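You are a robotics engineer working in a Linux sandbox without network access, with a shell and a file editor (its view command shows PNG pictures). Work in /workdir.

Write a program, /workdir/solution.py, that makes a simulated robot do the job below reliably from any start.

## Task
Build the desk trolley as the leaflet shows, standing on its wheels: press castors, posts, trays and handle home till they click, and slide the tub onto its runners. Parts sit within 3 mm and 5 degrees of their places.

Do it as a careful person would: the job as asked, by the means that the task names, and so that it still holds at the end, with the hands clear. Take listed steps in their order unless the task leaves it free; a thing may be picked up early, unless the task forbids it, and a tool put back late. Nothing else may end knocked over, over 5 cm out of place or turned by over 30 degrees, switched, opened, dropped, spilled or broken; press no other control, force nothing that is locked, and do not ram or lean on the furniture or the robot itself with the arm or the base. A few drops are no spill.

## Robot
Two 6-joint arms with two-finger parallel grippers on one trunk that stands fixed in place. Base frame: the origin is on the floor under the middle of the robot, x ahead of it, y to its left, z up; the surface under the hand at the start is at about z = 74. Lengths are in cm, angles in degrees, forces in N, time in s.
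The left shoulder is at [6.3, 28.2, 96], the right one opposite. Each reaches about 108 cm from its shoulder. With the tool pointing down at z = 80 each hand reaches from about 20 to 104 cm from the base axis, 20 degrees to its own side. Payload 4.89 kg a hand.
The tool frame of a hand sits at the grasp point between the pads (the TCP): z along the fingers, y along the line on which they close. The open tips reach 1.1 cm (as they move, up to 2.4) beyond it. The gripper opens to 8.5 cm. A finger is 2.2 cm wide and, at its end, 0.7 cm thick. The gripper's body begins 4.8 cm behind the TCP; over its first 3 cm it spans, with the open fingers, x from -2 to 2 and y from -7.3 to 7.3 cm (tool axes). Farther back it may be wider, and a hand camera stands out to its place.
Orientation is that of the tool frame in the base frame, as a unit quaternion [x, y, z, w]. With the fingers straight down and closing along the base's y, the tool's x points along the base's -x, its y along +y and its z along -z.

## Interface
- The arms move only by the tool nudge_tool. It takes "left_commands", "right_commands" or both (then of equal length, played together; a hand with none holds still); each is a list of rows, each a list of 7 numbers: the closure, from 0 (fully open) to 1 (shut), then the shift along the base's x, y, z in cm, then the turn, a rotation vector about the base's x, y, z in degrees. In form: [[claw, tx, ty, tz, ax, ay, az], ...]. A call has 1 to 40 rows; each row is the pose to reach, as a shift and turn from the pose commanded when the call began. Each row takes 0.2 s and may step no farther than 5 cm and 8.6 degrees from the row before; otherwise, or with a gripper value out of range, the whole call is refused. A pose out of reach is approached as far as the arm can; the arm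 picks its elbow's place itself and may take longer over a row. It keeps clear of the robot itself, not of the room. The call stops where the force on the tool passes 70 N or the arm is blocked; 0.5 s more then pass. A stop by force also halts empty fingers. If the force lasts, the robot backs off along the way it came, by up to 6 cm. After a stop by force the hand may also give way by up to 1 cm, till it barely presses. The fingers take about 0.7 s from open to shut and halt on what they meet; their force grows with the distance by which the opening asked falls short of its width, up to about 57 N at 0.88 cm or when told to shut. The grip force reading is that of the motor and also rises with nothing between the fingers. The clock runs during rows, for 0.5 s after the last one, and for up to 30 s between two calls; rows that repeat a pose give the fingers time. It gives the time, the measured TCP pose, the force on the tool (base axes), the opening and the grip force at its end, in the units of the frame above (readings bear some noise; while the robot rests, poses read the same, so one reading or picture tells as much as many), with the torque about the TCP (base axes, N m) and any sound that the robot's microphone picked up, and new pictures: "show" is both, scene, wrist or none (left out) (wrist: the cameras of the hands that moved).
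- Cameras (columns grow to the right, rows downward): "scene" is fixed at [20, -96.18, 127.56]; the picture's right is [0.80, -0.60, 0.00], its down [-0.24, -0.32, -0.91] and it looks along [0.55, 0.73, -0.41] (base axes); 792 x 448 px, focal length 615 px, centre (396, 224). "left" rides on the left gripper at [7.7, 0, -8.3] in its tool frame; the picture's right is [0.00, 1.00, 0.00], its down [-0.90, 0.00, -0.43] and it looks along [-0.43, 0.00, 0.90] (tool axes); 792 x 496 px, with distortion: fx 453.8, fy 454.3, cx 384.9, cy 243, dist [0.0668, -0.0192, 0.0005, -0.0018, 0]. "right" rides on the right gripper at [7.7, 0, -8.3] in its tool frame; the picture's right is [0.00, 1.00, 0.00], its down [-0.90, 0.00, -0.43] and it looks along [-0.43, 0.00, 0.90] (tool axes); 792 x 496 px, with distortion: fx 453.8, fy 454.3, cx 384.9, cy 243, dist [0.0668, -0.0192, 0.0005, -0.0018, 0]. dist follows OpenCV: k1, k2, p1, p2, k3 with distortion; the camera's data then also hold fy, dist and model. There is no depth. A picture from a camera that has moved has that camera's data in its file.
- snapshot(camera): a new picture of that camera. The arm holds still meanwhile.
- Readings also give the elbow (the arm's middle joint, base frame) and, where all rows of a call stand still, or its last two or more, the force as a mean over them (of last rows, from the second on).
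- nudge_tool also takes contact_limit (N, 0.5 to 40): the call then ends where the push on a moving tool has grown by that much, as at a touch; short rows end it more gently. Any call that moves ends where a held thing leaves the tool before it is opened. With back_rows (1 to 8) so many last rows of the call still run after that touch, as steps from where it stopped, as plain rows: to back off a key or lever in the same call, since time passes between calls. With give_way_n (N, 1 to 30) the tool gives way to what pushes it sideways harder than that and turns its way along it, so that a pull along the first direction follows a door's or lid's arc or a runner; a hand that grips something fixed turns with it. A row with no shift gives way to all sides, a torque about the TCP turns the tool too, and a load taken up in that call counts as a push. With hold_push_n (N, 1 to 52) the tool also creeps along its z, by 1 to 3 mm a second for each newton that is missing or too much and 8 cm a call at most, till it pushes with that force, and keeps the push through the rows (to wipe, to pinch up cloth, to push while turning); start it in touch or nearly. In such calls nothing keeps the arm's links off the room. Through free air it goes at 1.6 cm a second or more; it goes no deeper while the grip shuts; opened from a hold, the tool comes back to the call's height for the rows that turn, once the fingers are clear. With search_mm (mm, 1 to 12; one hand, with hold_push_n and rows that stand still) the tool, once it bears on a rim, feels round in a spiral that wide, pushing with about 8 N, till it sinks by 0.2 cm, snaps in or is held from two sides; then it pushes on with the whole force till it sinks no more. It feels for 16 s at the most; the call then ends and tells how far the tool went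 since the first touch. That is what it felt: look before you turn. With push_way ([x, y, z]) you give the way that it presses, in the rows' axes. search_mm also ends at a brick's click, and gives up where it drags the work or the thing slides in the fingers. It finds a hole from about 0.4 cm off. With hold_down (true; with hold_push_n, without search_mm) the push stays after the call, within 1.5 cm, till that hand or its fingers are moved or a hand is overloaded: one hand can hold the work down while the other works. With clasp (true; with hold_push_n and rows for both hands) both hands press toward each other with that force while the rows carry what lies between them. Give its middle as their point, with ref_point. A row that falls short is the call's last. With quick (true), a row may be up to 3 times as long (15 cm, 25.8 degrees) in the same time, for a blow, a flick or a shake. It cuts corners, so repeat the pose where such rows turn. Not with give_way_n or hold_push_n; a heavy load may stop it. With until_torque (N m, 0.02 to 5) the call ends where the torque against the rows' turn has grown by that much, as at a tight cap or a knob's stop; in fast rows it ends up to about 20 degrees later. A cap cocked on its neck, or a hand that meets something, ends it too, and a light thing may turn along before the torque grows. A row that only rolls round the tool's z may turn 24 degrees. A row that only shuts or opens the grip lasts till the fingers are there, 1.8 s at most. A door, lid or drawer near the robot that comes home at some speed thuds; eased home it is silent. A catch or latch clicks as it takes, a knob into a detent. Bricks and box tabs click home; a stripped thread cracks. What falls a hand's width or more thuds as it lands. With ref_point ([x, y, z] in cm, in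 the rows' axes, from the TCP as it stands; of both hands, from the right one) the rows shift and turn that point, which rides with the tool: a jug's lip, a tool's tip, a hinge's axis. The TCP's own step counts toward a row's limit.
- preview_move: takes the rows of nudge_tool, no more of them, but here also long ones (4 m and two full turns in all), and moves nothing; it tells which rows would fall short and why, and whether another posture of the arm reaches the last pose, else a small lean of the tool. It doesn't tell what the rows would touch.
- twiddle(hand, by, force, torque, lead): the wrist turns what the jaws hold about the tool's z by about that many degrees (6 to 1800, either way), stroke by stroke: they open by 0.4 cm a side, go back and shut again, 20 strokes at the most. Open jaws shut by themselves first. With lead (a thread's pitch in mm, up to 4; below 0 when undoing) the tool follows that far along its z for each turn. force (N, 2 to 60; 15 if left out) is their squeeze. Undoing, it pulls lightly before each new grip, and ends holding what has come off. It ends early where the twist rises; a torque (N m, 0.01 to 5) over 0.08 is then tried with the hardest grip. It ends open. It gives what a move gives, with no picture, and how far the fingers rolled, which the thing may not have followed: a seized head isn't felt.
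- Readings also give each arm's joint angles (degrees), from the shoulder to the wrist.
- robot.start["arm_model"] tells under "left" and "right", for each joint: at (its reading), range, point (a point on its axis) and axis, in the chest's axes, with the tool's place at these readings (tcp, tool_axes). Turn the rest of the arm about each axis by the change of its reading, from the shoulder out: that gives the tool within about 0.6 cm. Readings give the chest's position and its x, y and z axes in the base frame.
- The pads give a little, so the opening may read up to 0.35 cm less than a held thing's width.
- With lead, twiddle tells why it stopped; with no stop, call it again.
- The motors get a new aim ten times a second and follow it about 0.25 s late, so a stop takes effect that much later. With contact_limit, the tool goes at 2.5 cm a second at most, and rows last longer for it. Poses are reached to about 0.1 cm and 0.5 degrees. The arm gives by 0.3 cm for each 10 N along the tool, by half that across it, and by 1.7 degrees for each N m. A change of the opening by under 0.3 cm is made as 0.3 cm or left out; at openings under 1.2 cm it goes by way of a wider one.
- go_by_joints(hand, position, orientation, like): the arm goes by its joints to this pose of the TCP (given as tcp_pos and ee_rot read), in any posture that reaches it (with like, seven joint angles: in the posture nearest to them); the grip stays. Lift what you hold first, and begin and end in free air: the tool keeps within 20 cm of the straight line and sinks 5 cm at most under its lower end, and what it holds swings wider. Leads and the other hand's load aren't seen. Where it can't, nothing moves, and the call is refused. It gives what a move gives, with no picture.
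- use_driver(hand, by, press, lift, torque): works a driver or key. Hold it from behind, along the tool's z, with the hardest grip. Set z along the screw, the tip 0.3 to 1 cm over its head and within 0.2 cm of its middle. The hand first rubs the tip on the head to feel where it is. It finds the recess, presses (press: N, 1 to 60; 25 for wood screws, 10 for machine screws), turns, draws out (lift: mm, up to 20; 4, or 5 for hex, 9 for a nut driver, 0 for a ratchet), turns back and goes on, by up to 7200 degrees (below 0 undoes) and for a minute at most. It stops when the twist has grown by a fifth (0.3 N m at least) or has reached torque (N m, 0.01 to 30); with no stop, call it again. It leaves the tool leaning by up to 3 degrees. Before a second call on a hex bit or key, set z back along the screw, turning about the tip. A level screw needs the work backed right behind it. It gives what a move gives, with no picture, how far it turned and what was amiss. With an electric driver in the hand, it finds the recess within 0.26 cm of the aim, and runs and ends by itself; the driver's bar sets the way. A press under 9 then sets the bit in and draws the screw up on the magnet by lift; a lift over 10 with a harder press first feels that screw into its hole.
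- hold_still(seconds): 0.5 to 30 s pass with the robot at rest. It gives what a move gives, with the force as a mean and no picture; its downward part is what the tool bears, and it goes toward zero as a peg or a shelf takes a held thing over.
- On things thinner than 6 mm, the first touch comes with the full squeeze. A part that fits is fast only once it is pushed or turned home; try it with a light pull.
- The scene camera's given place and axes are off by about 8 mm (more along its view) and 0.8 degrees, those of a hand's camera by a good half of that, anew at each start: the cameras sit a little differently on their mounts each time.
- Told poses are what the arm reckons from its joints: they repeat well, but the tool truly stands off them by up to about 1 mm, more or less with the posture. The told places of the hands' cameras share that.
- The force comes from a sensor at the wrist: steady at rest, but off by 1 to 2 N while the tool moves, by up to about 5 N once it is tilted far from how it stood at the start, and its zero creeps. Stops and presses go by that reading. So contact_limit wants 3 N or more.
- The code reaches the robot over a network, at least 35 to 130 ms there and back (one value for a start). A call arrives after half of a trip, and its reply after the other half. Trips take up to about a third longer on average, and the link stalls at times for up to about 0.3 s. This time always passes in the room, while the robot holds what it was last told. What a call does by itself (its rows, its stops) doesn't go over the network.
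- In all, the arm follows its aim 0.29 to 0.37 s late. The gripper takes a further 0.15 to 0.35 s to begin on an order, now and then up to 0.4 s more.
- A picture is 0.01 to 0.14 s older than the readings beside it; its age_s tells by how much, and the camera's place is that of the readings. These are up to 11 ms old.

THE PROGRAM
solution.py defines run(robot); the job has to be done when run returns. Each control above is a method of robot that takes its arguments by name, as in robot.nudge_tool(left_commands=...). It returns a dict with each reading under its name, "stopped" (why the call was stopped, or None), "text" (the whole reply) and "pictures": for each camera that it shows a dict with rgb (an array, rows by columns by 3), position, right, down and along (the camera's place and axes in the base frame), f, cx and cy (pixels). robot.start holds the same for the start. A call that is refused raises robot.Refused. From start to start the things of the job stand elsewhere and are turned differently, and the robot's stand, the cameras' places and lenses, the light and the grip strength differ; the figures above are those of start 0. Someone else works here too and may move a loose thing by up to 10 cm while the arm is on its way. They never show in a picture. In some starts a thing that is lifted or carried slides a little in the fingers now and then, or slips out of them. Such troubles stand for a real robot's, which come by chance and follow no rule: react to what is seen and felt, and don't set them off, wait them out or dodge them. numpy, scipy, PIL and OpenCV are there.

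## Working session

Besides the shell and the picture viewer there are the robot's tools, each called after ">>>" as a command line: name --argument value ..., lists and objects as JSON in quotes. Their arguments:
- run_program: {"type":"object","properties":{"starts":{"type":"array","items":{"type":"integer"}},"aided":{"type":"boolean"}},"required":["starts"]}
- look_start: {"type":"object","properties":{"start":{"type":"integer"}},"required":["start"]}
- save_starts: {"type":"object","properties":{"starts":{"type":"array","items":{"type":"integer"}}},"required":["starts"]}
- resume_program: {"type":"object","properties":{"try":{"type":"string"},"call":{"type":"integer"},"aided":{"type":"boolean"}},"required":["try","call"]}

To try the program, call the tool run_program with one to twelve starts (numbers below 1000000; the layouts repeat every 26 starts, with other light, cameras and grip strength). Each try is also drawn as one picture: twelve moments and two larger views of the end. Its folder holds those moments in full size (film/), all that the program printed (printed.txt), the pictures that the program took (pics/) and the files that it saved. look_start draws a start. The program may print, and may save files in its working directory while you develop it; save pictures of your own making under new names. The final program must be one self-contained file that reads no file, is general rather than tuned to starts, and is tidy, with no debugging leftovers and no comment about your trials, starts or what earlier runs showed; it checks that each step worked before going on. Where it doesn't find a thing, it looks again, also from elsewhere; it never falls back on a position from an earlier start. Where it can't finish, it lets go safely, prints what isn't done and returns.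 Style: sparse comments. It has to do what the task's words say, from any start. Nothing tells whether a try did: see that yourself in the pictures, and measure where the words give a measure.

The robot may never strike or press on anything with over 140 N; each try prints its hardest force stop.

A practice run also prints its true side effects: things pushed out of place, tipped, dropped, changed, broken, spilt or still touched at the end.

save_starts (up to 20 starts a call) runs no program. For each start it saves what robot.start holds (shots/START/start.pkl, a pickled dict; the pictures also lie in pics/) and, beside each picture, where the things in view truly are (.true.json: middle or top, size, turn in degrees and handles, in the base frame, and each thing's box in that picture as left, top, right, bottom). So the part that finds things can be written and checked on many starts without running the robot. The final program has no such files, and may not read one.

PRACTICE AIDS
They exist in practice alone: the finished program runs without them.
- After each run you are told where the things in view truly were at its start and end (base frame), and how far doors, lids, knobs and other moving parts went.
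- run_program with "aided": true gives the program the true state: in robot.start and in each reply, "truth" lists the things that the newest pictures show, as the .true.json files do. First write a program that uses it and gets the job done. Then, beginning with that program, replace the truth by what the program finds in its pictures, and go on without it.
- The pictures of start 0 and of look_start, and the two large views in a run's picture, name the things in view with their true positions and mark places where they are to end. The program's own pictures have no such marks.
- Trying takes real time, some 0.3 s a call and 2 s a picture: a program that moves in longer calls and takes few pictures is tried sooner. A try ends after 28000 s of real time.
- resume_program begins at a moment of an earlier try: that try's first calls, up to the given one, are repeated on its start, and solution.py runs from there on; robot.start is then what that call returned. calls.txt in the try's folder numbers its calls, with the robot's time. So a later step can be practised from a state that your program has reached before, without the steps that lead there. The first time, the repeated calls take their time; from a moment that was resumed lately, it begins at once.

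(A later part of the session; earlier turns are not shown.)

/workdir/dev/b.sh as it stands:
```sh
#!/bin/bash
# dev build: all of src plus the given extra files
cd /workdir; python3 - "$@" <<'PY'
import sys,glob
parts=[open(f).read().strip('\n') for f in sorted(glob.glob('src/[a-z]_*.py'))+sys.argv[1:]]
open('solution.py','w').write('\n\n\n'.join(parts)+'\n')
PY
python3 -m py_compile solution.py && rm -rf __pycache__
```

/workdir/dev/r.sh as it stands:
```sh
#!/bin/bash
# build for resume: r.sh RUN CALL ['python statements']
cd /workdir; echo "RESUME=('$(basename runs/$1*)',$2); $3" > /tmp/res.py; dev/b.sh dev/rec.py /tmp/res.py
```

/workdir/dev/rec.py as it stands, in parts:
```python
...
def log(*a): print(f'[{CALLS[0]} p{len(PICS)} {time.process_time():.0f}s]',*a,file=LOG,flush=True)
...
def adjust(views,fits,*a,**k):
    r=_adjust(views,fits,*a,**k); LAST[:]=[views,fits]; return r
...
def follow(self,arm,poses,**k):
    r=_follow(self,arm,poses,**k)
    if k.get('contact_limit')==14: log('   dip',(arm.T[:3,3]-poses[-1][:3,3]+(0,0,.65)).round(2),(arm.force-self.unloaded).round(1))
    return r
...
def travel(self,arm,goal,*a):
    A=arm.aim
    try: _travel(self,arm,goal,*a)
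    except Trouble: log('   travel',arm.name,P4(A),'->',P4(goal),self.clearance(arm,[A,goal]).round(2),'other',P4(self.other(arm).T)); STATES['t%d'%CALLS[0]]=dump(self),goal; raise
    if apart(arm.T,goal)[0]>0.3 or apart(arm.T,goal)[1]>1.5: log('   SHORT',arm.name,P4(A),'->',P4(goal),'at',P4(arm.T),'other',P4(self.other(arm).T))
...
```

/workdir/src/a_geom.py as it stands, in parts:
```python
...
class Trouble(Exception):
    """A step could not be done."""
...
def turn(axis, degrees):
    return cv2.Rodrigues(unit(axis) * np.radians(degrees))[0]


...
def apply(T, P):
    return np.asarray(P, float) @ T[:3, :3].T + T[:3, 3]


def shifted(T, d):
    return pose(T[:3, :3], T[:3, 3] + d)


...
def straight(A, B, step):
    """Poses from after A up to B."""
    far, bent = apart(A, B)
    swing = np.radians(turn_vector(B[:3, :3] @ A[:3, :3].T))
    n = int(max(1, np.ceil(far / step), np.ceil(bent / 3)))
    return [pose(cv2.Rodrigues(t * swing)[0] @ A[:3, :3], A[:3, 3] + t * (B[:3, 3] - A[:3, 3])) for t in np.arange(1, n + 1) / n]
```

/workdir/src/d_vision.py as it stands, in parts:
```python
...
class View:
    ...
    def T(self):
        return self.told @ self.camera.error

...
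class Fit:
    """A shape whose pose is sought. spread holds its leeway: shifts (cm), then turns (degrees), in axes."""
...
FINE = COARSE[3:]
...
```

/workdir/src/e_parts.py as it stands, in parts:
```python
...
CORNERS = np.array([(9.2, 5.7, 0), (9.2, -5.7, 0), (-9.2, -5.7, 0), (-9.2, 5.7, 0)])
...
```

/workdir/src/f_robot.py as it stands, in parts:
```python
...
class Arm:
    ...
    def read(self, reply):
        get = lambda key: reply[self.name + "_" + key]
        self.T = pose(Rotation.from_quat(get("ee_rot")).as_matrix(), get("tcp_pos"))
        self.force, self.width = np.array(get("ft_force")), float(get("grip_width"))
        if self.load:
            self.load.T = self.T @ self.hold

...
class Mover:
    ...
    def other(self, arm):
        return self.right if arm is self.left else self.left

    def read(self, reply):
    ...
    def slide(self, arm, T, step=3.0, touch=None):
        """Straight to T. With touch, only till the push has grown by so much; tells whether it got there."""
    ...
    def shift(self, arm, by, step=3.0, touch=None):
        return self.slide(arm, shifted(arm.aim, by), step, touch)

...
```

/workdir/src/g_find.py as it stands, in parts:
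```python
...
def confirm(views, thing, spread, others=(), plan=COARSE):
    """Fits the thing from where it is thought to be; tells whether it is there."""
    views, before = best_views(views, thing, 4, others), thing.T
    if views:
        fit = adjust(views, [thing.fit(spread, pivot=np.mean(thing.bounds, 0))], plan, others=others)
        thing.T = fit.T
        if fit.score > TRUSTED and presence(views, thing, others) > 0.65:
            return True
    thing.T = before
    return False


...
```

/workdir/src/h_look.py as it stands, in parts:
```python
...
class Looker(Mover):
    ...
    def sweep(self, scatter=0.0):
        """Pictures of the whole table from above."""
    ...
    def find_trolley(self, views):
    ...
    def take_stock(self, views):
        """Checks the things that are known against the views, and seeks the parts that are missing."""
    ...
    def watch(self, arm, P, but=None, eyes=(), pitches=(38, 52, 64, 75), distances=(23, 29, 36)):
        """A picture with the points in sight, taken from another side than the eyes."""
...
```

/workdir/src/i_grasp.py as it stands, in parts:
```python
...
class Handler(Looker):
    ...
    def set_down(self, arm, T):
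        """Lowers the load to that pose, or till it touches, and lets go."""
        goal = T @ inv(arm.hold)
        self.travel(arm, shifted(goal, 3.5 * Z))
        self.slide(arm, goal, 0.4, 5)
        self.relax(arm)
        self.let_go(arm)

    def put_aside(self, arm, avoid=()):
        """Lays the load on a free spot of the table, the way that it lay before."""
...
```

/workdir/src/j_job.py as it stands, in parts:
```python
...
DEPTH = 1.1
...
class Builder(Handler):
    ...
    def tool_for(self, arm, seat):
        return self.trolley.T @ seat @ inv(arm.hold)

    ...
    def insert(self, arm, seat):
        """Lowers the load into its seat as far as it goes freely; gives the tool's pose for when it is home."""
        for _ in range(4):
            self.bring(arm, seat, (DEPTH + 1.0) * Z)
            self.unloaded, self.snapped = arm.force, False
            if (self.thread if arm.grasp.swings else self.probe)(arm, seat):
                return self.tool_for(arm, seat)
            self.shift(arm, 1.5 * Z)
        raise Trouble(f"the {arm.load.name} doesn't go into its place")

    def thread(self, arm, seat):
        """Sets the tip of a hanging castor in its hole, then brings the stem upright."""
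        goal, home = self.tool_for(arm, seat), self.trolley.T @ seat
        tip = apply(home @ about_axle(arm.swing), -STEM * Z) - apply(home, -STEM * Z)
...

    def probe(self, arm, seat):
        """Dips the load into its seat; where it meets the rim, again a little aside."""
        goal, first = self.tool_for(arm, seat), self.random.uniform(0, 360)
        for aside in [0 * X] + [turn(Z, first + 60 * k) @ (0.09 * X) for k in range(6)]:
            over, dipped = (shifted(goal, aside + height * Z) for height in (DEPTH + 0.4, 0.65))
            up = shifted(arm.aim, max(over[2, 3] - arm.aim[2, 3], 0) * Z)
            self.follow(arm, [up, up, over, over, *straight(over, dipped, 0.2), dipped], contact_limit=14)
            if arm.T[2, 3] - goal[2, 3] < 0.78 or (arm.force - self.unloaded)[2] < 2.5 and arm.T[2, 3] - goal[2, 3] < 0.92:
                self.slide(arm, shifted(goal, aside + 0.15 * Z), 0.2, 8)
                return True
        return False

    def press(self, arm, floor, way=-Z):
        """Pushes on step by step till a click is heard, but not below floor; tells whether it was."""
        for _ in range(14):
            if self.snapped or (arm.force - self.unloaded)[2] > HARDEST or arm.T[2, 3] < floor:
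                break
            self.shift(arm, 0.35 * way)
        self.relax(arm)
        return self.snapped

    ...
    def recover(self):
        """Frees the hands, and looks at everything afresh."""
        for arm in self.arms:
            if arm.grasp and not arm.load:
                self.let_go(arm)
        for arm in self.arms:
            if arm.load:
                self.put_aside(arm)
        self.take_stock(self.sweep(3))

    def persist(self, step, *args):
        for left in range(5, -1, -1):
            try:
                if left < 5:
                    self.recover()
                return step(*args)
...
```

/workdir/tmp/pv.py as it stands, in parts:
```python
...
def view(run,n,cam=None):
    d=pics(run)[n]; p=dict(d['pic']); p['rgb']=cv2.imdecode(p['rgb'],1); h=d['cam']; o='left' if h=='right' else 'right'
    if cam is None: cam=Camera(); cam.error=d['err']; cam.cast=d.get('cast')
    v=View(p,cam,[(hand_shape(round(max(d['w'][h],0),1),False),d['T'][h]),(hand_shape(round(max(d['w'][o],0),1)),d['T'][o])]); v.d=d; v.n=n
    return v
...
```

View /workdir/tmp/a.png

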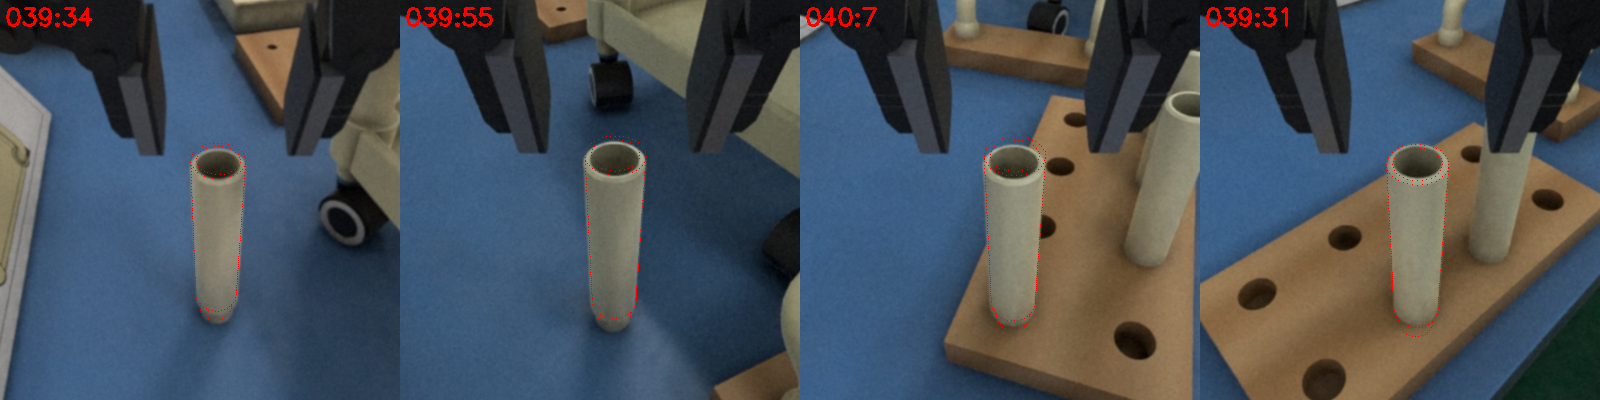

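```bash
cd /workdir && python3 - <<'EOF'
def sub(p,a,b):
    s=open(p).read(); assert a in s,(p,a); open(p,'w').write(s.replace(a,b))
p='src/g_find.py'
sub(p,'''        fit = adjust(views, [thing.fit(spread, pivot=np.mean(thing.bounds, 0))], plan, others=others)
        thing.T = fit.T
''','''        fit_from = lambda T, plan: adjust(views, [Fit(thing.shape, T, spread, thing.colours, pivot=np.mean(thing.bounds, 0))],
                                          plan, others=others)
        fit = fit_from(before, plan)
        if 0.2 < fit.score < 0.68:
            fit = max([fit] + [fit_from(shifted(fit.T, 0.3 * way), FINE) for way in (X, Y, -X, -Y)], key=lambda fit: fit.score)
        thing.T = fit.T
''')
p='src/j_job.py'
sub(p,'''            self.shift(arm, 1.5 * Z)
        raise Trouble(f"the {arm.load.name} doesn't go into its place")''','''            self.shift(arm, 1.5 * Z)
            wedged = (arm.force - self.unloaded)[2] < -1.4
            if wedged:
                self.slide(arm, shifted(self.tool_for(arm, seat), 0.15 * Z), 0.3, 12)
                return self.tool_for(arm, seat)
        raise Trouble(f"the {arm.load.name} doesn't go into its place")''')
s=open(p).read()
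a=s.index('    def probe(self, arm, seat):'); b=s.index('    def press(self')
s=s[:a]+'''    def probe(self, arm, seat):
        """Dips the load into its seat; where it meets the rim, again a little aside. Wide parts tilt, so they get less push."""
        goal, first = self.tool_for(arm, seat), self.random.uniform(0, 360)
        low, entered, step = (0.3, 1.02, 0.14) if arm.load.name == "post" else (0.65, 0.9, 0.09)
        for aside in [0 * X] + [turn(Z, first + 60 * k) @ (step * X) for k in range(6)]:
            over, dipped = (shifted(goal, aside + height * Z) for height in (DEPTH + 0.45, low))
            up = shifted(arm.aim, max(over[2, 3] - arm.aim[2, 3], 0) * Z)
            self.follow(arm, [up, up, over, over, *straight(over, dipped, 0.2), dipped], contact_limit=20)
            if arm.T[2, 3] - goal[2, 3] < entered:
                if arm.load.name != "post":
                    self.slide(arm, shifted(goal, aside + 0.15 * Z), 0.2, 8)
                return True
        return False

'''+s[b:]
s=s.replace('''            if arm.load:
                self.put_aside(arm)
        self.take_stock(self.sweep(3))''','''            if arm.load:
                views, corners = [], apply(self.trolley.T, CORNERS)
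                with contextlib.suppress(Trouble):
                    for _ in range(3):
                        views.append(self.watch(self.other(arm), corners, self.trolley, [view.eye for view in views],
                                                (20, 35, 50), (42, 48)))
                    self.find_trolley(views)
                self.put_aside(arm)
        self.take_stock(self.sweep(3))''')
open(p,'w').write(s)
p='src/i_grasp.py'
sub(p,'''        self.travel(arm, shifted(goal, 3.5 * Z))
        self.slide(arm, goal, 0.4, 5)
''','''        self.travel(arm, shifted(goal, 3.5 * Z))
        self.slide(arm, goal, 0.35, 5)
''')
p='dev/rec.py'
sub(p,"==14: log('   dip',(arm.T[:3,3]-poses[-1][:3,3]+(0,0,.65))","==20: log('   dip',(arm.T[:3,3]-poses[-1][:3,3]+(0,0,.3 if arm.load.name=='post' else .65))")
sub(p,"[:38]","[:31]")
EOF
dev/r.sh 037 489 'MAXCALL=1000'
```

```text
(no output)
```

>>> resume_program --try "037_start0" --call 489

```text
start 0: the program ran to its end; ended at 1654 s after 511 calls; force stops 1, the hardest at 70 N; side effects: none; picture: runs/041_start0/film.png
truly, at the start (base frame, cm): desk trolley base middle [81.5, -11.5, 75.3], turned -90.0 degrees; small hanging tub middle [68.2, -46.8, 75.8], turned -91.0 degrees; small castor middle [65.5, -22.8, 74.7], turned -5.0 degrees; small castor middle [68.9, -17.8, 74.7], turned -5.0 degrees; small castor middle [84.4, -33.4, 74.7], turned 143.0 degrees; small castor middle [63.6, -16.3, 74.7], turned -46.0 degrees; short post middle [64.3, 33.3, 79.5], turned -92.0 degrees; short post middle [64.1, 28.3, 79.5], turned -92.0 degrees; short post middle [63.9, 23.3, 79.5], turned -92.0 degrees; short post middle [63.7, 18.3, 79.5], turned -92.0 degrees; desk trolley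 shelf middle [92.6, 27.0, 75.3], turned -26.0 degrees; desk trolley top middle [93.9, -50.8, 75.8], turned 162.0 degrees; small push handle middle [74.6, 7.1, 78.3], turned -94.0 degrees; short post middle [69.7, 33.1, 79.5], turned -92.0 degrees; short post middle [69.5, 28.1, 79.5], turned -92.0 degrees; short post middle [69.3, 23.1, 79.5], turned -92.0 degrees
truly, at the end (base frame, cm): desk trolley base middle [70.4, -6.6, 80.4], turned 102.0 degrees; small hanging tub middle [69.7, -48.1, 75.8], turned -90.0 degrees; short post middle [74.0, 3.6, 95.5], turned -81.0 degrees; short post middle [62.9, 1.2, 95.5], turned -97.0 degrees; short post middle [66.7, -16.8, 95.5], turned -128.0 degrees; desk trolley shelf middle [70.4, -6.6, 90.5], turned -78.0 degrees; desk trolley top middle [70.4, -6.6, 100.1], turned 102.0 degrees; small push handle middle [68.2, 3.6, 104.4], turned 102.0 degrees; short post middle [77.8, -14.4, 95.5], turned -6.0 degrees; short post middle [62.9, 1.3, 85.4], turned -6.0 degrees; short post middle [77.8, -14.4, 85.4], turned -21.0 degrees; short post middle [66.7, -16.7, 85.4], turned -142.0 degrees; castor block middle [69.5, -32.0, 74.8], turned -90.0 degrees; small castor hood middle [66.5, -16.0, 76.2], turned to 135.9 degrees (shut 0.0, open 360.0); small castor wheel middle [66.5, -15.9, 75.5], turned to -57.9 degrees (shut 0.0, open 360.0); small castor hood middle [77.1, -14.5, 76.2], turned to -225.1 degrees (shut 0.0, open 360.0)
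truly, parts that move: small castor hood turns from 0 (shut) to 360 (open) degrees: 27 at the start, -225.1 to 229.8 on the way, 135.9 at the end; small castor hood turns from 0 (shut) to 360 (open) degrees: 27 at the start, 27 to 27 on the way, 27 at the end; small castor wheel turns from 0 (shut) to 360 (open) degrees: -68.4 at the start, -170.3 to 12 on the way, -57.9 at the end; small castor hood turns from 0 (shut) to 360 (open) degrees: 226.1 at the start, 226.1 to 230.2 on the way, 229.8 at the end; small castor hood turns from 0 (shut) to 360 (open) degrees: -164.2 at the start, -164.2 to -164.2 on the way, -164.2 at the end; small castor hood turns from 0 (shut) to 360 (open) degrees: -162 at the start, -163.3 to -162 on the way, -163.3 at the end; small castor hood turns from 0 (shut) to 360 (open) degrees: -162.1 at the start, -163.6 to -162.1 on the way, -163.6 at the end; small castor hood turns from 0 (shut) to 360 (open) degrees: 231.6 at the start, 231.3 to 231.6 on the way, 231.3 at the end
the tub doesn't go onto its runners; looking again
the fingers missed the tub; looking again
the fingers missed the tub; looking again
the fingers missed the tub; looking again
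.py", line 2132, in recover
    self.take_stock(self.sweep(3))
                    ~~~~~~~~~~^^^
  File "solution.py", line 1334, in sweep
    self.travel(arm, poses[int(free.argmax())])
    ~~~~~~~~~~~^^^^^^^^^^^^^^^^^^^^^^^^^^^^^^^^
  File "solution.py", line 2265, in travel
    try: _travel(self,arm,goal,*a)
         ~~~~~~~^^^^^^^^^^^^^^^^^^
  File "solution.py", line 979, in travel
    if stops and all(self.slide(arm, T, 3.0 if arm.load else 4.5) for T in stops):
                 ~~~^^^^^^^^^^^^^^^^^^^^^^^^^^^^^^^^^^^^^^^^^^^^^^^^^^^^^^^^^^^^^
RuntimeError: generator raised StopIteration
```

```bash
cd /workdir; cut -c1-190 runs/041*/log.txt | grep -v "seize ->\|heard: snap\|== step\|approach -> .* post" | tail -n +10 | head -90
```

```text
[539 p7 4s]    relax (68.70 -7.21 91.95 y-84.4 t179.5) [-0.6  0.6 27.6] True
[541 p7 4s] mount_post [9.2 5.7 0. ] 1
[561 p10 6s]    measure -> post(75.24 -15.77 95.07 y81.1 t0.3) base(68.58 -7.22 79.12 y-84.1 t0.0) hold [ 2.52 -0.14  6.81]  pics [8, 9] scores [0.58, 0.76]
[565 p10 6s]    dip [-0.   -0.02  0.63] [ 0.1 -0.4  6.6]
[565 p10 6s]    insert -> [-0.   -0.02  0.63] [ 0.1 -0.4  6.6] tool (75.23 -15.71 99.72 y-174.4 t159.5)
[568 p10 6s]    relax (75.23 -15.74 99.14 y-174.4 t159.4) [ 0.3 -0.3 13.3] True
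[571 p10 6s] mount_post [ 9.2 -5.7  0. ] 1
[588 p13 7s]    measure -> post(64.03 -16.99 95.23 y-39.1 t0.7) base(68.64 -7.13 79.09 y-84.4 t0.1) hold [ 2.47 -0.07  6.98]  pics [11, 12] scores [0.61, 0.76]
[591 p13 7s]    dip [0.04 0.01 0.31] [-0.3  0.  -0.3]
[591 p13 7s]    insert -> [0.04 0.01 0.31] [-0.3  0.  -0.3] tool (63.84 -16.79 99.50 y170.0 t159.9)
[596 p13 7s]    relax (63.81 -16.89 99.16 y170.0 t159.0) [-0.3  0.5 22.2] True
[599 p13 7s] mount_post [-9.2  5.7  0. ] 1
[616 p16 8s]    measure -> post(73.46 2.41 95.10 y5.8 t0.2) base(68.40 -7.10 79.10 y-83.3 t0.1) hold [ 2.36 -0.09  7.01]  pics [14, 15] scores [0.6, 0.7]
[623 p18 9s]    measure -> post(73.05 2.71 93.81 y6.7 t0.9) base(68.41 -7.08 79.10 y-83.3 t0.1) hold [ 2.34 -0.03  7.06]  pics [16, 17] scores [0.62, 0.79]
[627 p18 9s]    dip [0.03 0.09 0.33] [0.  0.4 0.6]
[627 p18 9s]    insert -> [0.03 0.09 0.33] [0.  0.4 0.6] tool (72.85 3.00 99.58 y141.9 t159.5)
[631 p18 9s]    relax (72.94 2.98 99.18 y141.7 t159.2) [ 0.1  0.3 18.5] True
[634 p18 9s] mount_post [-9.2 -5.7  0. ] 1
[652 p21 10s]    measure -> post(61.69 1.44 95.14 y-7.9 t1.0) base(68.69 -6.84 79.15 y-83.1 t0.0) hold [2.52 0.02 6.86]  pics [19, 20] scores [0.63, 0.77]
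[656 p21 10s]    dip [ 0.03 -0.06  0.24] [0.  0.  0.6]
[656 p21 10s]    insert -> [ 0.03 -0.06  0.24] [0.  0.  0.6] tool (61.99 1.54 99.40 y36.5 t159.5)
[660 p21 10s]    relax (62.03 1.53 99.12 y36.5 t159.9) [ 0.1  0.4 24.3] True
[663 p21 10s] mount_tray top 2
[671 p22 10s]    approach -> right top(93.85 -50.76 75.12 y162.0 t0.2) G(w0.6 o3.0 c0.29) tool (92.02 -57.05 78.66 y162.0 t175.1) pics [21] scores [0.78]
[685 p25 12s]    measure -> top(68.62 -6.96 102.69 y97.1 t0.6) base(68.67 -6.95 79.10 y-82.5 t0.1) hold [-0.15  6.52  3.46]  pics [22, 23, 24] scores [0.67, 0.75]
[689 p25 12s]    dip [0.02 0.06 0.56] [0.6 0.6 0.3]
[690 p25 12s]    insert -> [0.01 0.05 0.23] [0.7 0.7 3.9] tool (62.22 -7.88 102.98 y97.2 t175.0)
[690 p25 12s]    relax (62.22 -7.88 102.98 y97.2 t175.0) [0.7 0.7 3.9] False
[698 p27 12s]    check_seated -> (-0.01 -0.04 0.33 y-0.5 t0.0) pics [25, 26] scores [0.51, 0.79]
[698 p27 12s] poke top(68.63 -6.99 99.51 y96.8 t0.0) [0.   0.   0.55]
[705 p28 13s]    approach -> left top(68.81 -7.00 99.48 y96.8 t0.0) G(w0.0 o0.0 c0.00) tool (68.84 -6.94 103.03 y-83.2 t179.8) pics [27] scores [0.84]
[711 p28 13s]    relax (68.86 -6.99 102.07 y-83.1 t179.8) [ 0.1 -0.1 19.5] True
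[713 p28 13s] mount_handle
[719 p29 14s]    approach -> left handle(74.57 8.30 75.99 y-94.1 t0.4) G(w1.6 o3.4 c0.31) tool (76.91 6.05 81.68 y175.8 t164.7) pics [28] scores [0.79]
[734 p32 19s]    measure -> handle(67.41 2.08 105.19 y97.6 t1.1) base(68.92 -7.07 79.22 y96.7 t0.1) hold [2.5  3.6  4.84]  pics [29, 30, 31] scores [0.59, 0.64]
[738 p32 19s]    dip [-0.03  0.01  0.66] [-0.1  0.1  0.4]
[739 p32 19s]    insert -> [-0.03  0.02  0.3 ] [-0.2  1.   4.4] tool (65.10 3.90 107.99 y6.5 t163.5)
[739 p32 19s]    relax (65.10 3.90 107.99 y6.5 t163.5) [-0.2  1.   4.4] False
[747 p34 20s]    check_seated -> (-0.28 -0.03 0.44 y-0.3 t1.9) pics [32, 33] scores [0.58, 0.73]
[747 p34 20s] steady right 
[753 p35 20s]    approach -> right base(68.77 -6.75 79.07 y96.2 t0.0) G(w0.6 o3.0 c0.29) tool (70.08 -16.73 102.80 y-173.8 t174.9) pics [34] scores [0.78]
[761 p36 20s]    approach -> left handle(67.83 2.05 102.29 y96.3 t2.4) G(w1.6 o3.4 c0.00) tool (67.81 4.69 107.84 y5.8 t168.5) pics [35] scores [0.45]
[768 p36 20s]    relax (67.97 4.30 107.61 y5.7 t168.8) [-2.8 10.1 31.3] True
[774 p36 20s] hang_tub
[780 p37 24s]    approach -> right tub(68.20 -46.73 74.07 y89.4 t0.2) G(w0.6 o3.0 c0.45) tool (74.18 -46.55 79.02 y-90.7 t175.0) pics [36] scores [0.72]
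[792 p39 25s]    measure -> tub(52.36 -8.47 95.38 y-83.3 t0.3) base(68.52 -6.64 79.08 y96.7 t0.0) hold [-0.17  5.74  5.1 ]  pics [37, 38] scores [0.55, 0.65]
[795 p39 25s] steady left 
[804 p40 26s]    approach -> left base(68.72 -7.10 79.15 y96.8 t0.1) G(w1.6 o3.4 c0.00) tool (67.36 4.36 107.75 y-172.9 t179.9) pics [39] scores [0.53]
[810 p42 26s]    measure -> tub(54.02 -8.78 95.63 y-83.3 t1.9) base(68.90 -7.23 79.11 y97.0 t0.0) hold [-0.06  5.68  4.97]  pics [40, 41] scores [0.66, 0.51]
[814 p42 26s]    STOP row 9 (right hand): touch; the  [51.47, -9.58, 100.23] [-0.7, -0.3, -1.8]
[819 p44 27s]    measure -> tub(54.19 -9.02 95.69 y-83.0 t1.6) base(69.25 -7.18 79.09 y99.2 t0.0) hold [-0.03  5.56  4.76]  pics [42, 43] scores [0.73, 0.49]
[825 p46 27s]    measure -> tub(55.79 -9.08 95.47 y-80.9 t0.6) base(69.36 -7.09 79.10 y99.2 t0.0) hold [-0.02  5.51  4.76]  pics [44, 45] scores [0.74, 0.5]
[829 p46 27s]    STOP row 9 (right hand): touch; the  [52.1, -10.09, 99.69] [-0.5, -0.2, -0.9]
[834 p48 28s]    measure -> tub(54.85 -9.41 95.47 y-80.6 t0.2) base(69.77 -7.07 79.10 y101.0 t0.0) hold [-0.06  5.48  4.75]  pics [46, 47] scores [0.73, 0.46]
[840 p50 28s]    measure -> tub(56.46 -9.38 95.55 y-78.9 t0.6) base(69.88 -7.04 79.09 y101.0 t0.0) hold [-0.05  5.51  4.73]  pics [48, 49] scores [0.74, 0.47]
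[844 p50 28s]    STOP row 8 (right hand): touch; the  [52.35, -10.64, 99.61] [-0.3, 0.9, -1.0]
[845 p50 28s] !! hang_tub the tub doesn't go onto its runners pics [48, 49] scores [0.74, 0.47]
[845 p50 28s] recover
[849 p50 28s]    SHORT left (67.31 4.40 113.67 y-173.2 t179.9) -> (69.00 -0.35 110.21 y97.5 t179.6) at (69.33 -0.28 110.33 y101.8 t179.8) other (50.16 -11.09 99.59 y101.7 t173.6)
[856 p53 30s] put_aside right
[856 p53 34s] set_down right (68.41 -48.00 74.03 y89.4 t0.2)
[860 p53 34s]    STOP row 11 (right hand): touch; the [74.32, -47.82, 79.01] [-0.3, 0.4, -0.5]
[860 p53 34s]    relax (74.32 -47.82 79.01 y-90.0 t173.5) [-0.4  1.4 -0.7] True
[897 p65 38s]    take_stock -> base(70.29 -6.58 79.11 y101.9 t0.1) tub(68.72 -48.10 74.78 y89.4 t0.3) 3 0
[897 p65 38s] hang_tub
[904 p66 42s]    approach -> right tub(68.83 -48.02 74.90 y89.5 t0.3) G(w0.6 o3.0 c0.45) tool (74.71 -48.30 79.82 y89.3 t175.5) pics [65] scores [0.34]
[905 p66 42s]    STOP row 1 (right hand): the force o [74.69, -48.3, 80.05] [-1.6, 1.4, 2.2]
[907 p66 42s] !! seize the fingers missed the tub pics [65] scores [0.34]
[907 p66 42s] recover
[939 p78 46s]    take_stock -> base(70.29 -6.56 79.12 y101.8 t0.1) tub(68.73 -48.46 74.90 y89.7 t0.3) 3 0
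[939 p78 46s] hang_tub
[946 p79 49s]    approach -> right tub(68.71 -48.04 74.90 y89.6 t0.2) G(w0.6 o3.0 c0.45) tool (74.62 -48.28 79.81 y89.6 t175.4) pics [78] scores [0.69]
[949 p79 49s] !! seize the fingers missed the tub pics [78] scores [0.69]
[949 p79 49s] recover
[980 p91 53s]    take_stock -> base(70.30 -6.59 79.11 y101.7 t0.1) tub(68.79 -48.06 74.90 y89.6 t0.2) 3 0
[980 p91 53s] hang_tub
[987 p92 56s]    approach -> right tub(68.79 -48.08 74.90 y89.7 t0.2) G(w0.6 o3.0 c0.45) tool (62.97 -48.20 79.82 y89.4 t175.1) pics [91] scores [0.42]
[990 p92 56s] !! seize the fingers missed the tub pics [91] scores [0.42]
[990 p92 56s] recover
[1000 p94 57s] Traceback (most recent call last):
  File "solution.py", line 979, in <genexpr>
    if stops and all(self.slide(arm, T, 3.0 if arm.load else 4.5) for T in stops):
                     ~~~~~~~~~~^^^^^^^^^^^^^^^^^^^^^^^^^^^^^^^^^^
  File "solution.py", line 875, in slide
    stopped = self.follow(arm, [*course(arm.side, arm.aim, T, step), T], **options)
  File "solution.py", line 2254, in follow
    r=_follow(self,arm,poses,**k)
  File "solution.py", line 859, in follow
    reply = self.robot.nudge_tool(**{arm.name + "_commands": np.array(rows).tolist()}, **options)
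  File "solution.py", line 2200, in g
```

```bash
cd /workdir && wc -l src/* && ls runs | tail -20
```

```text
   108 src/a_geom.py
   141 src/b_shape.py
    90 src/c_kin.py
   241 src/d_vision.py
   151 src/e_parts.py
   256 src/f_robot.py
   288 src/g_find.py
   207 src/h_look.py
   264 src/i_grasp.py
   427 src/j_job.py
  2173 total
025_start0
026_start0
027_start0
028_start0
029_start0
030_start0
031_start1
031_start2
032_start0
032_start2
032_start3
033_start0
034_start0
035_start0
036_start0
037_start0
038_start0
039_start0
040_start0
041_start0
```

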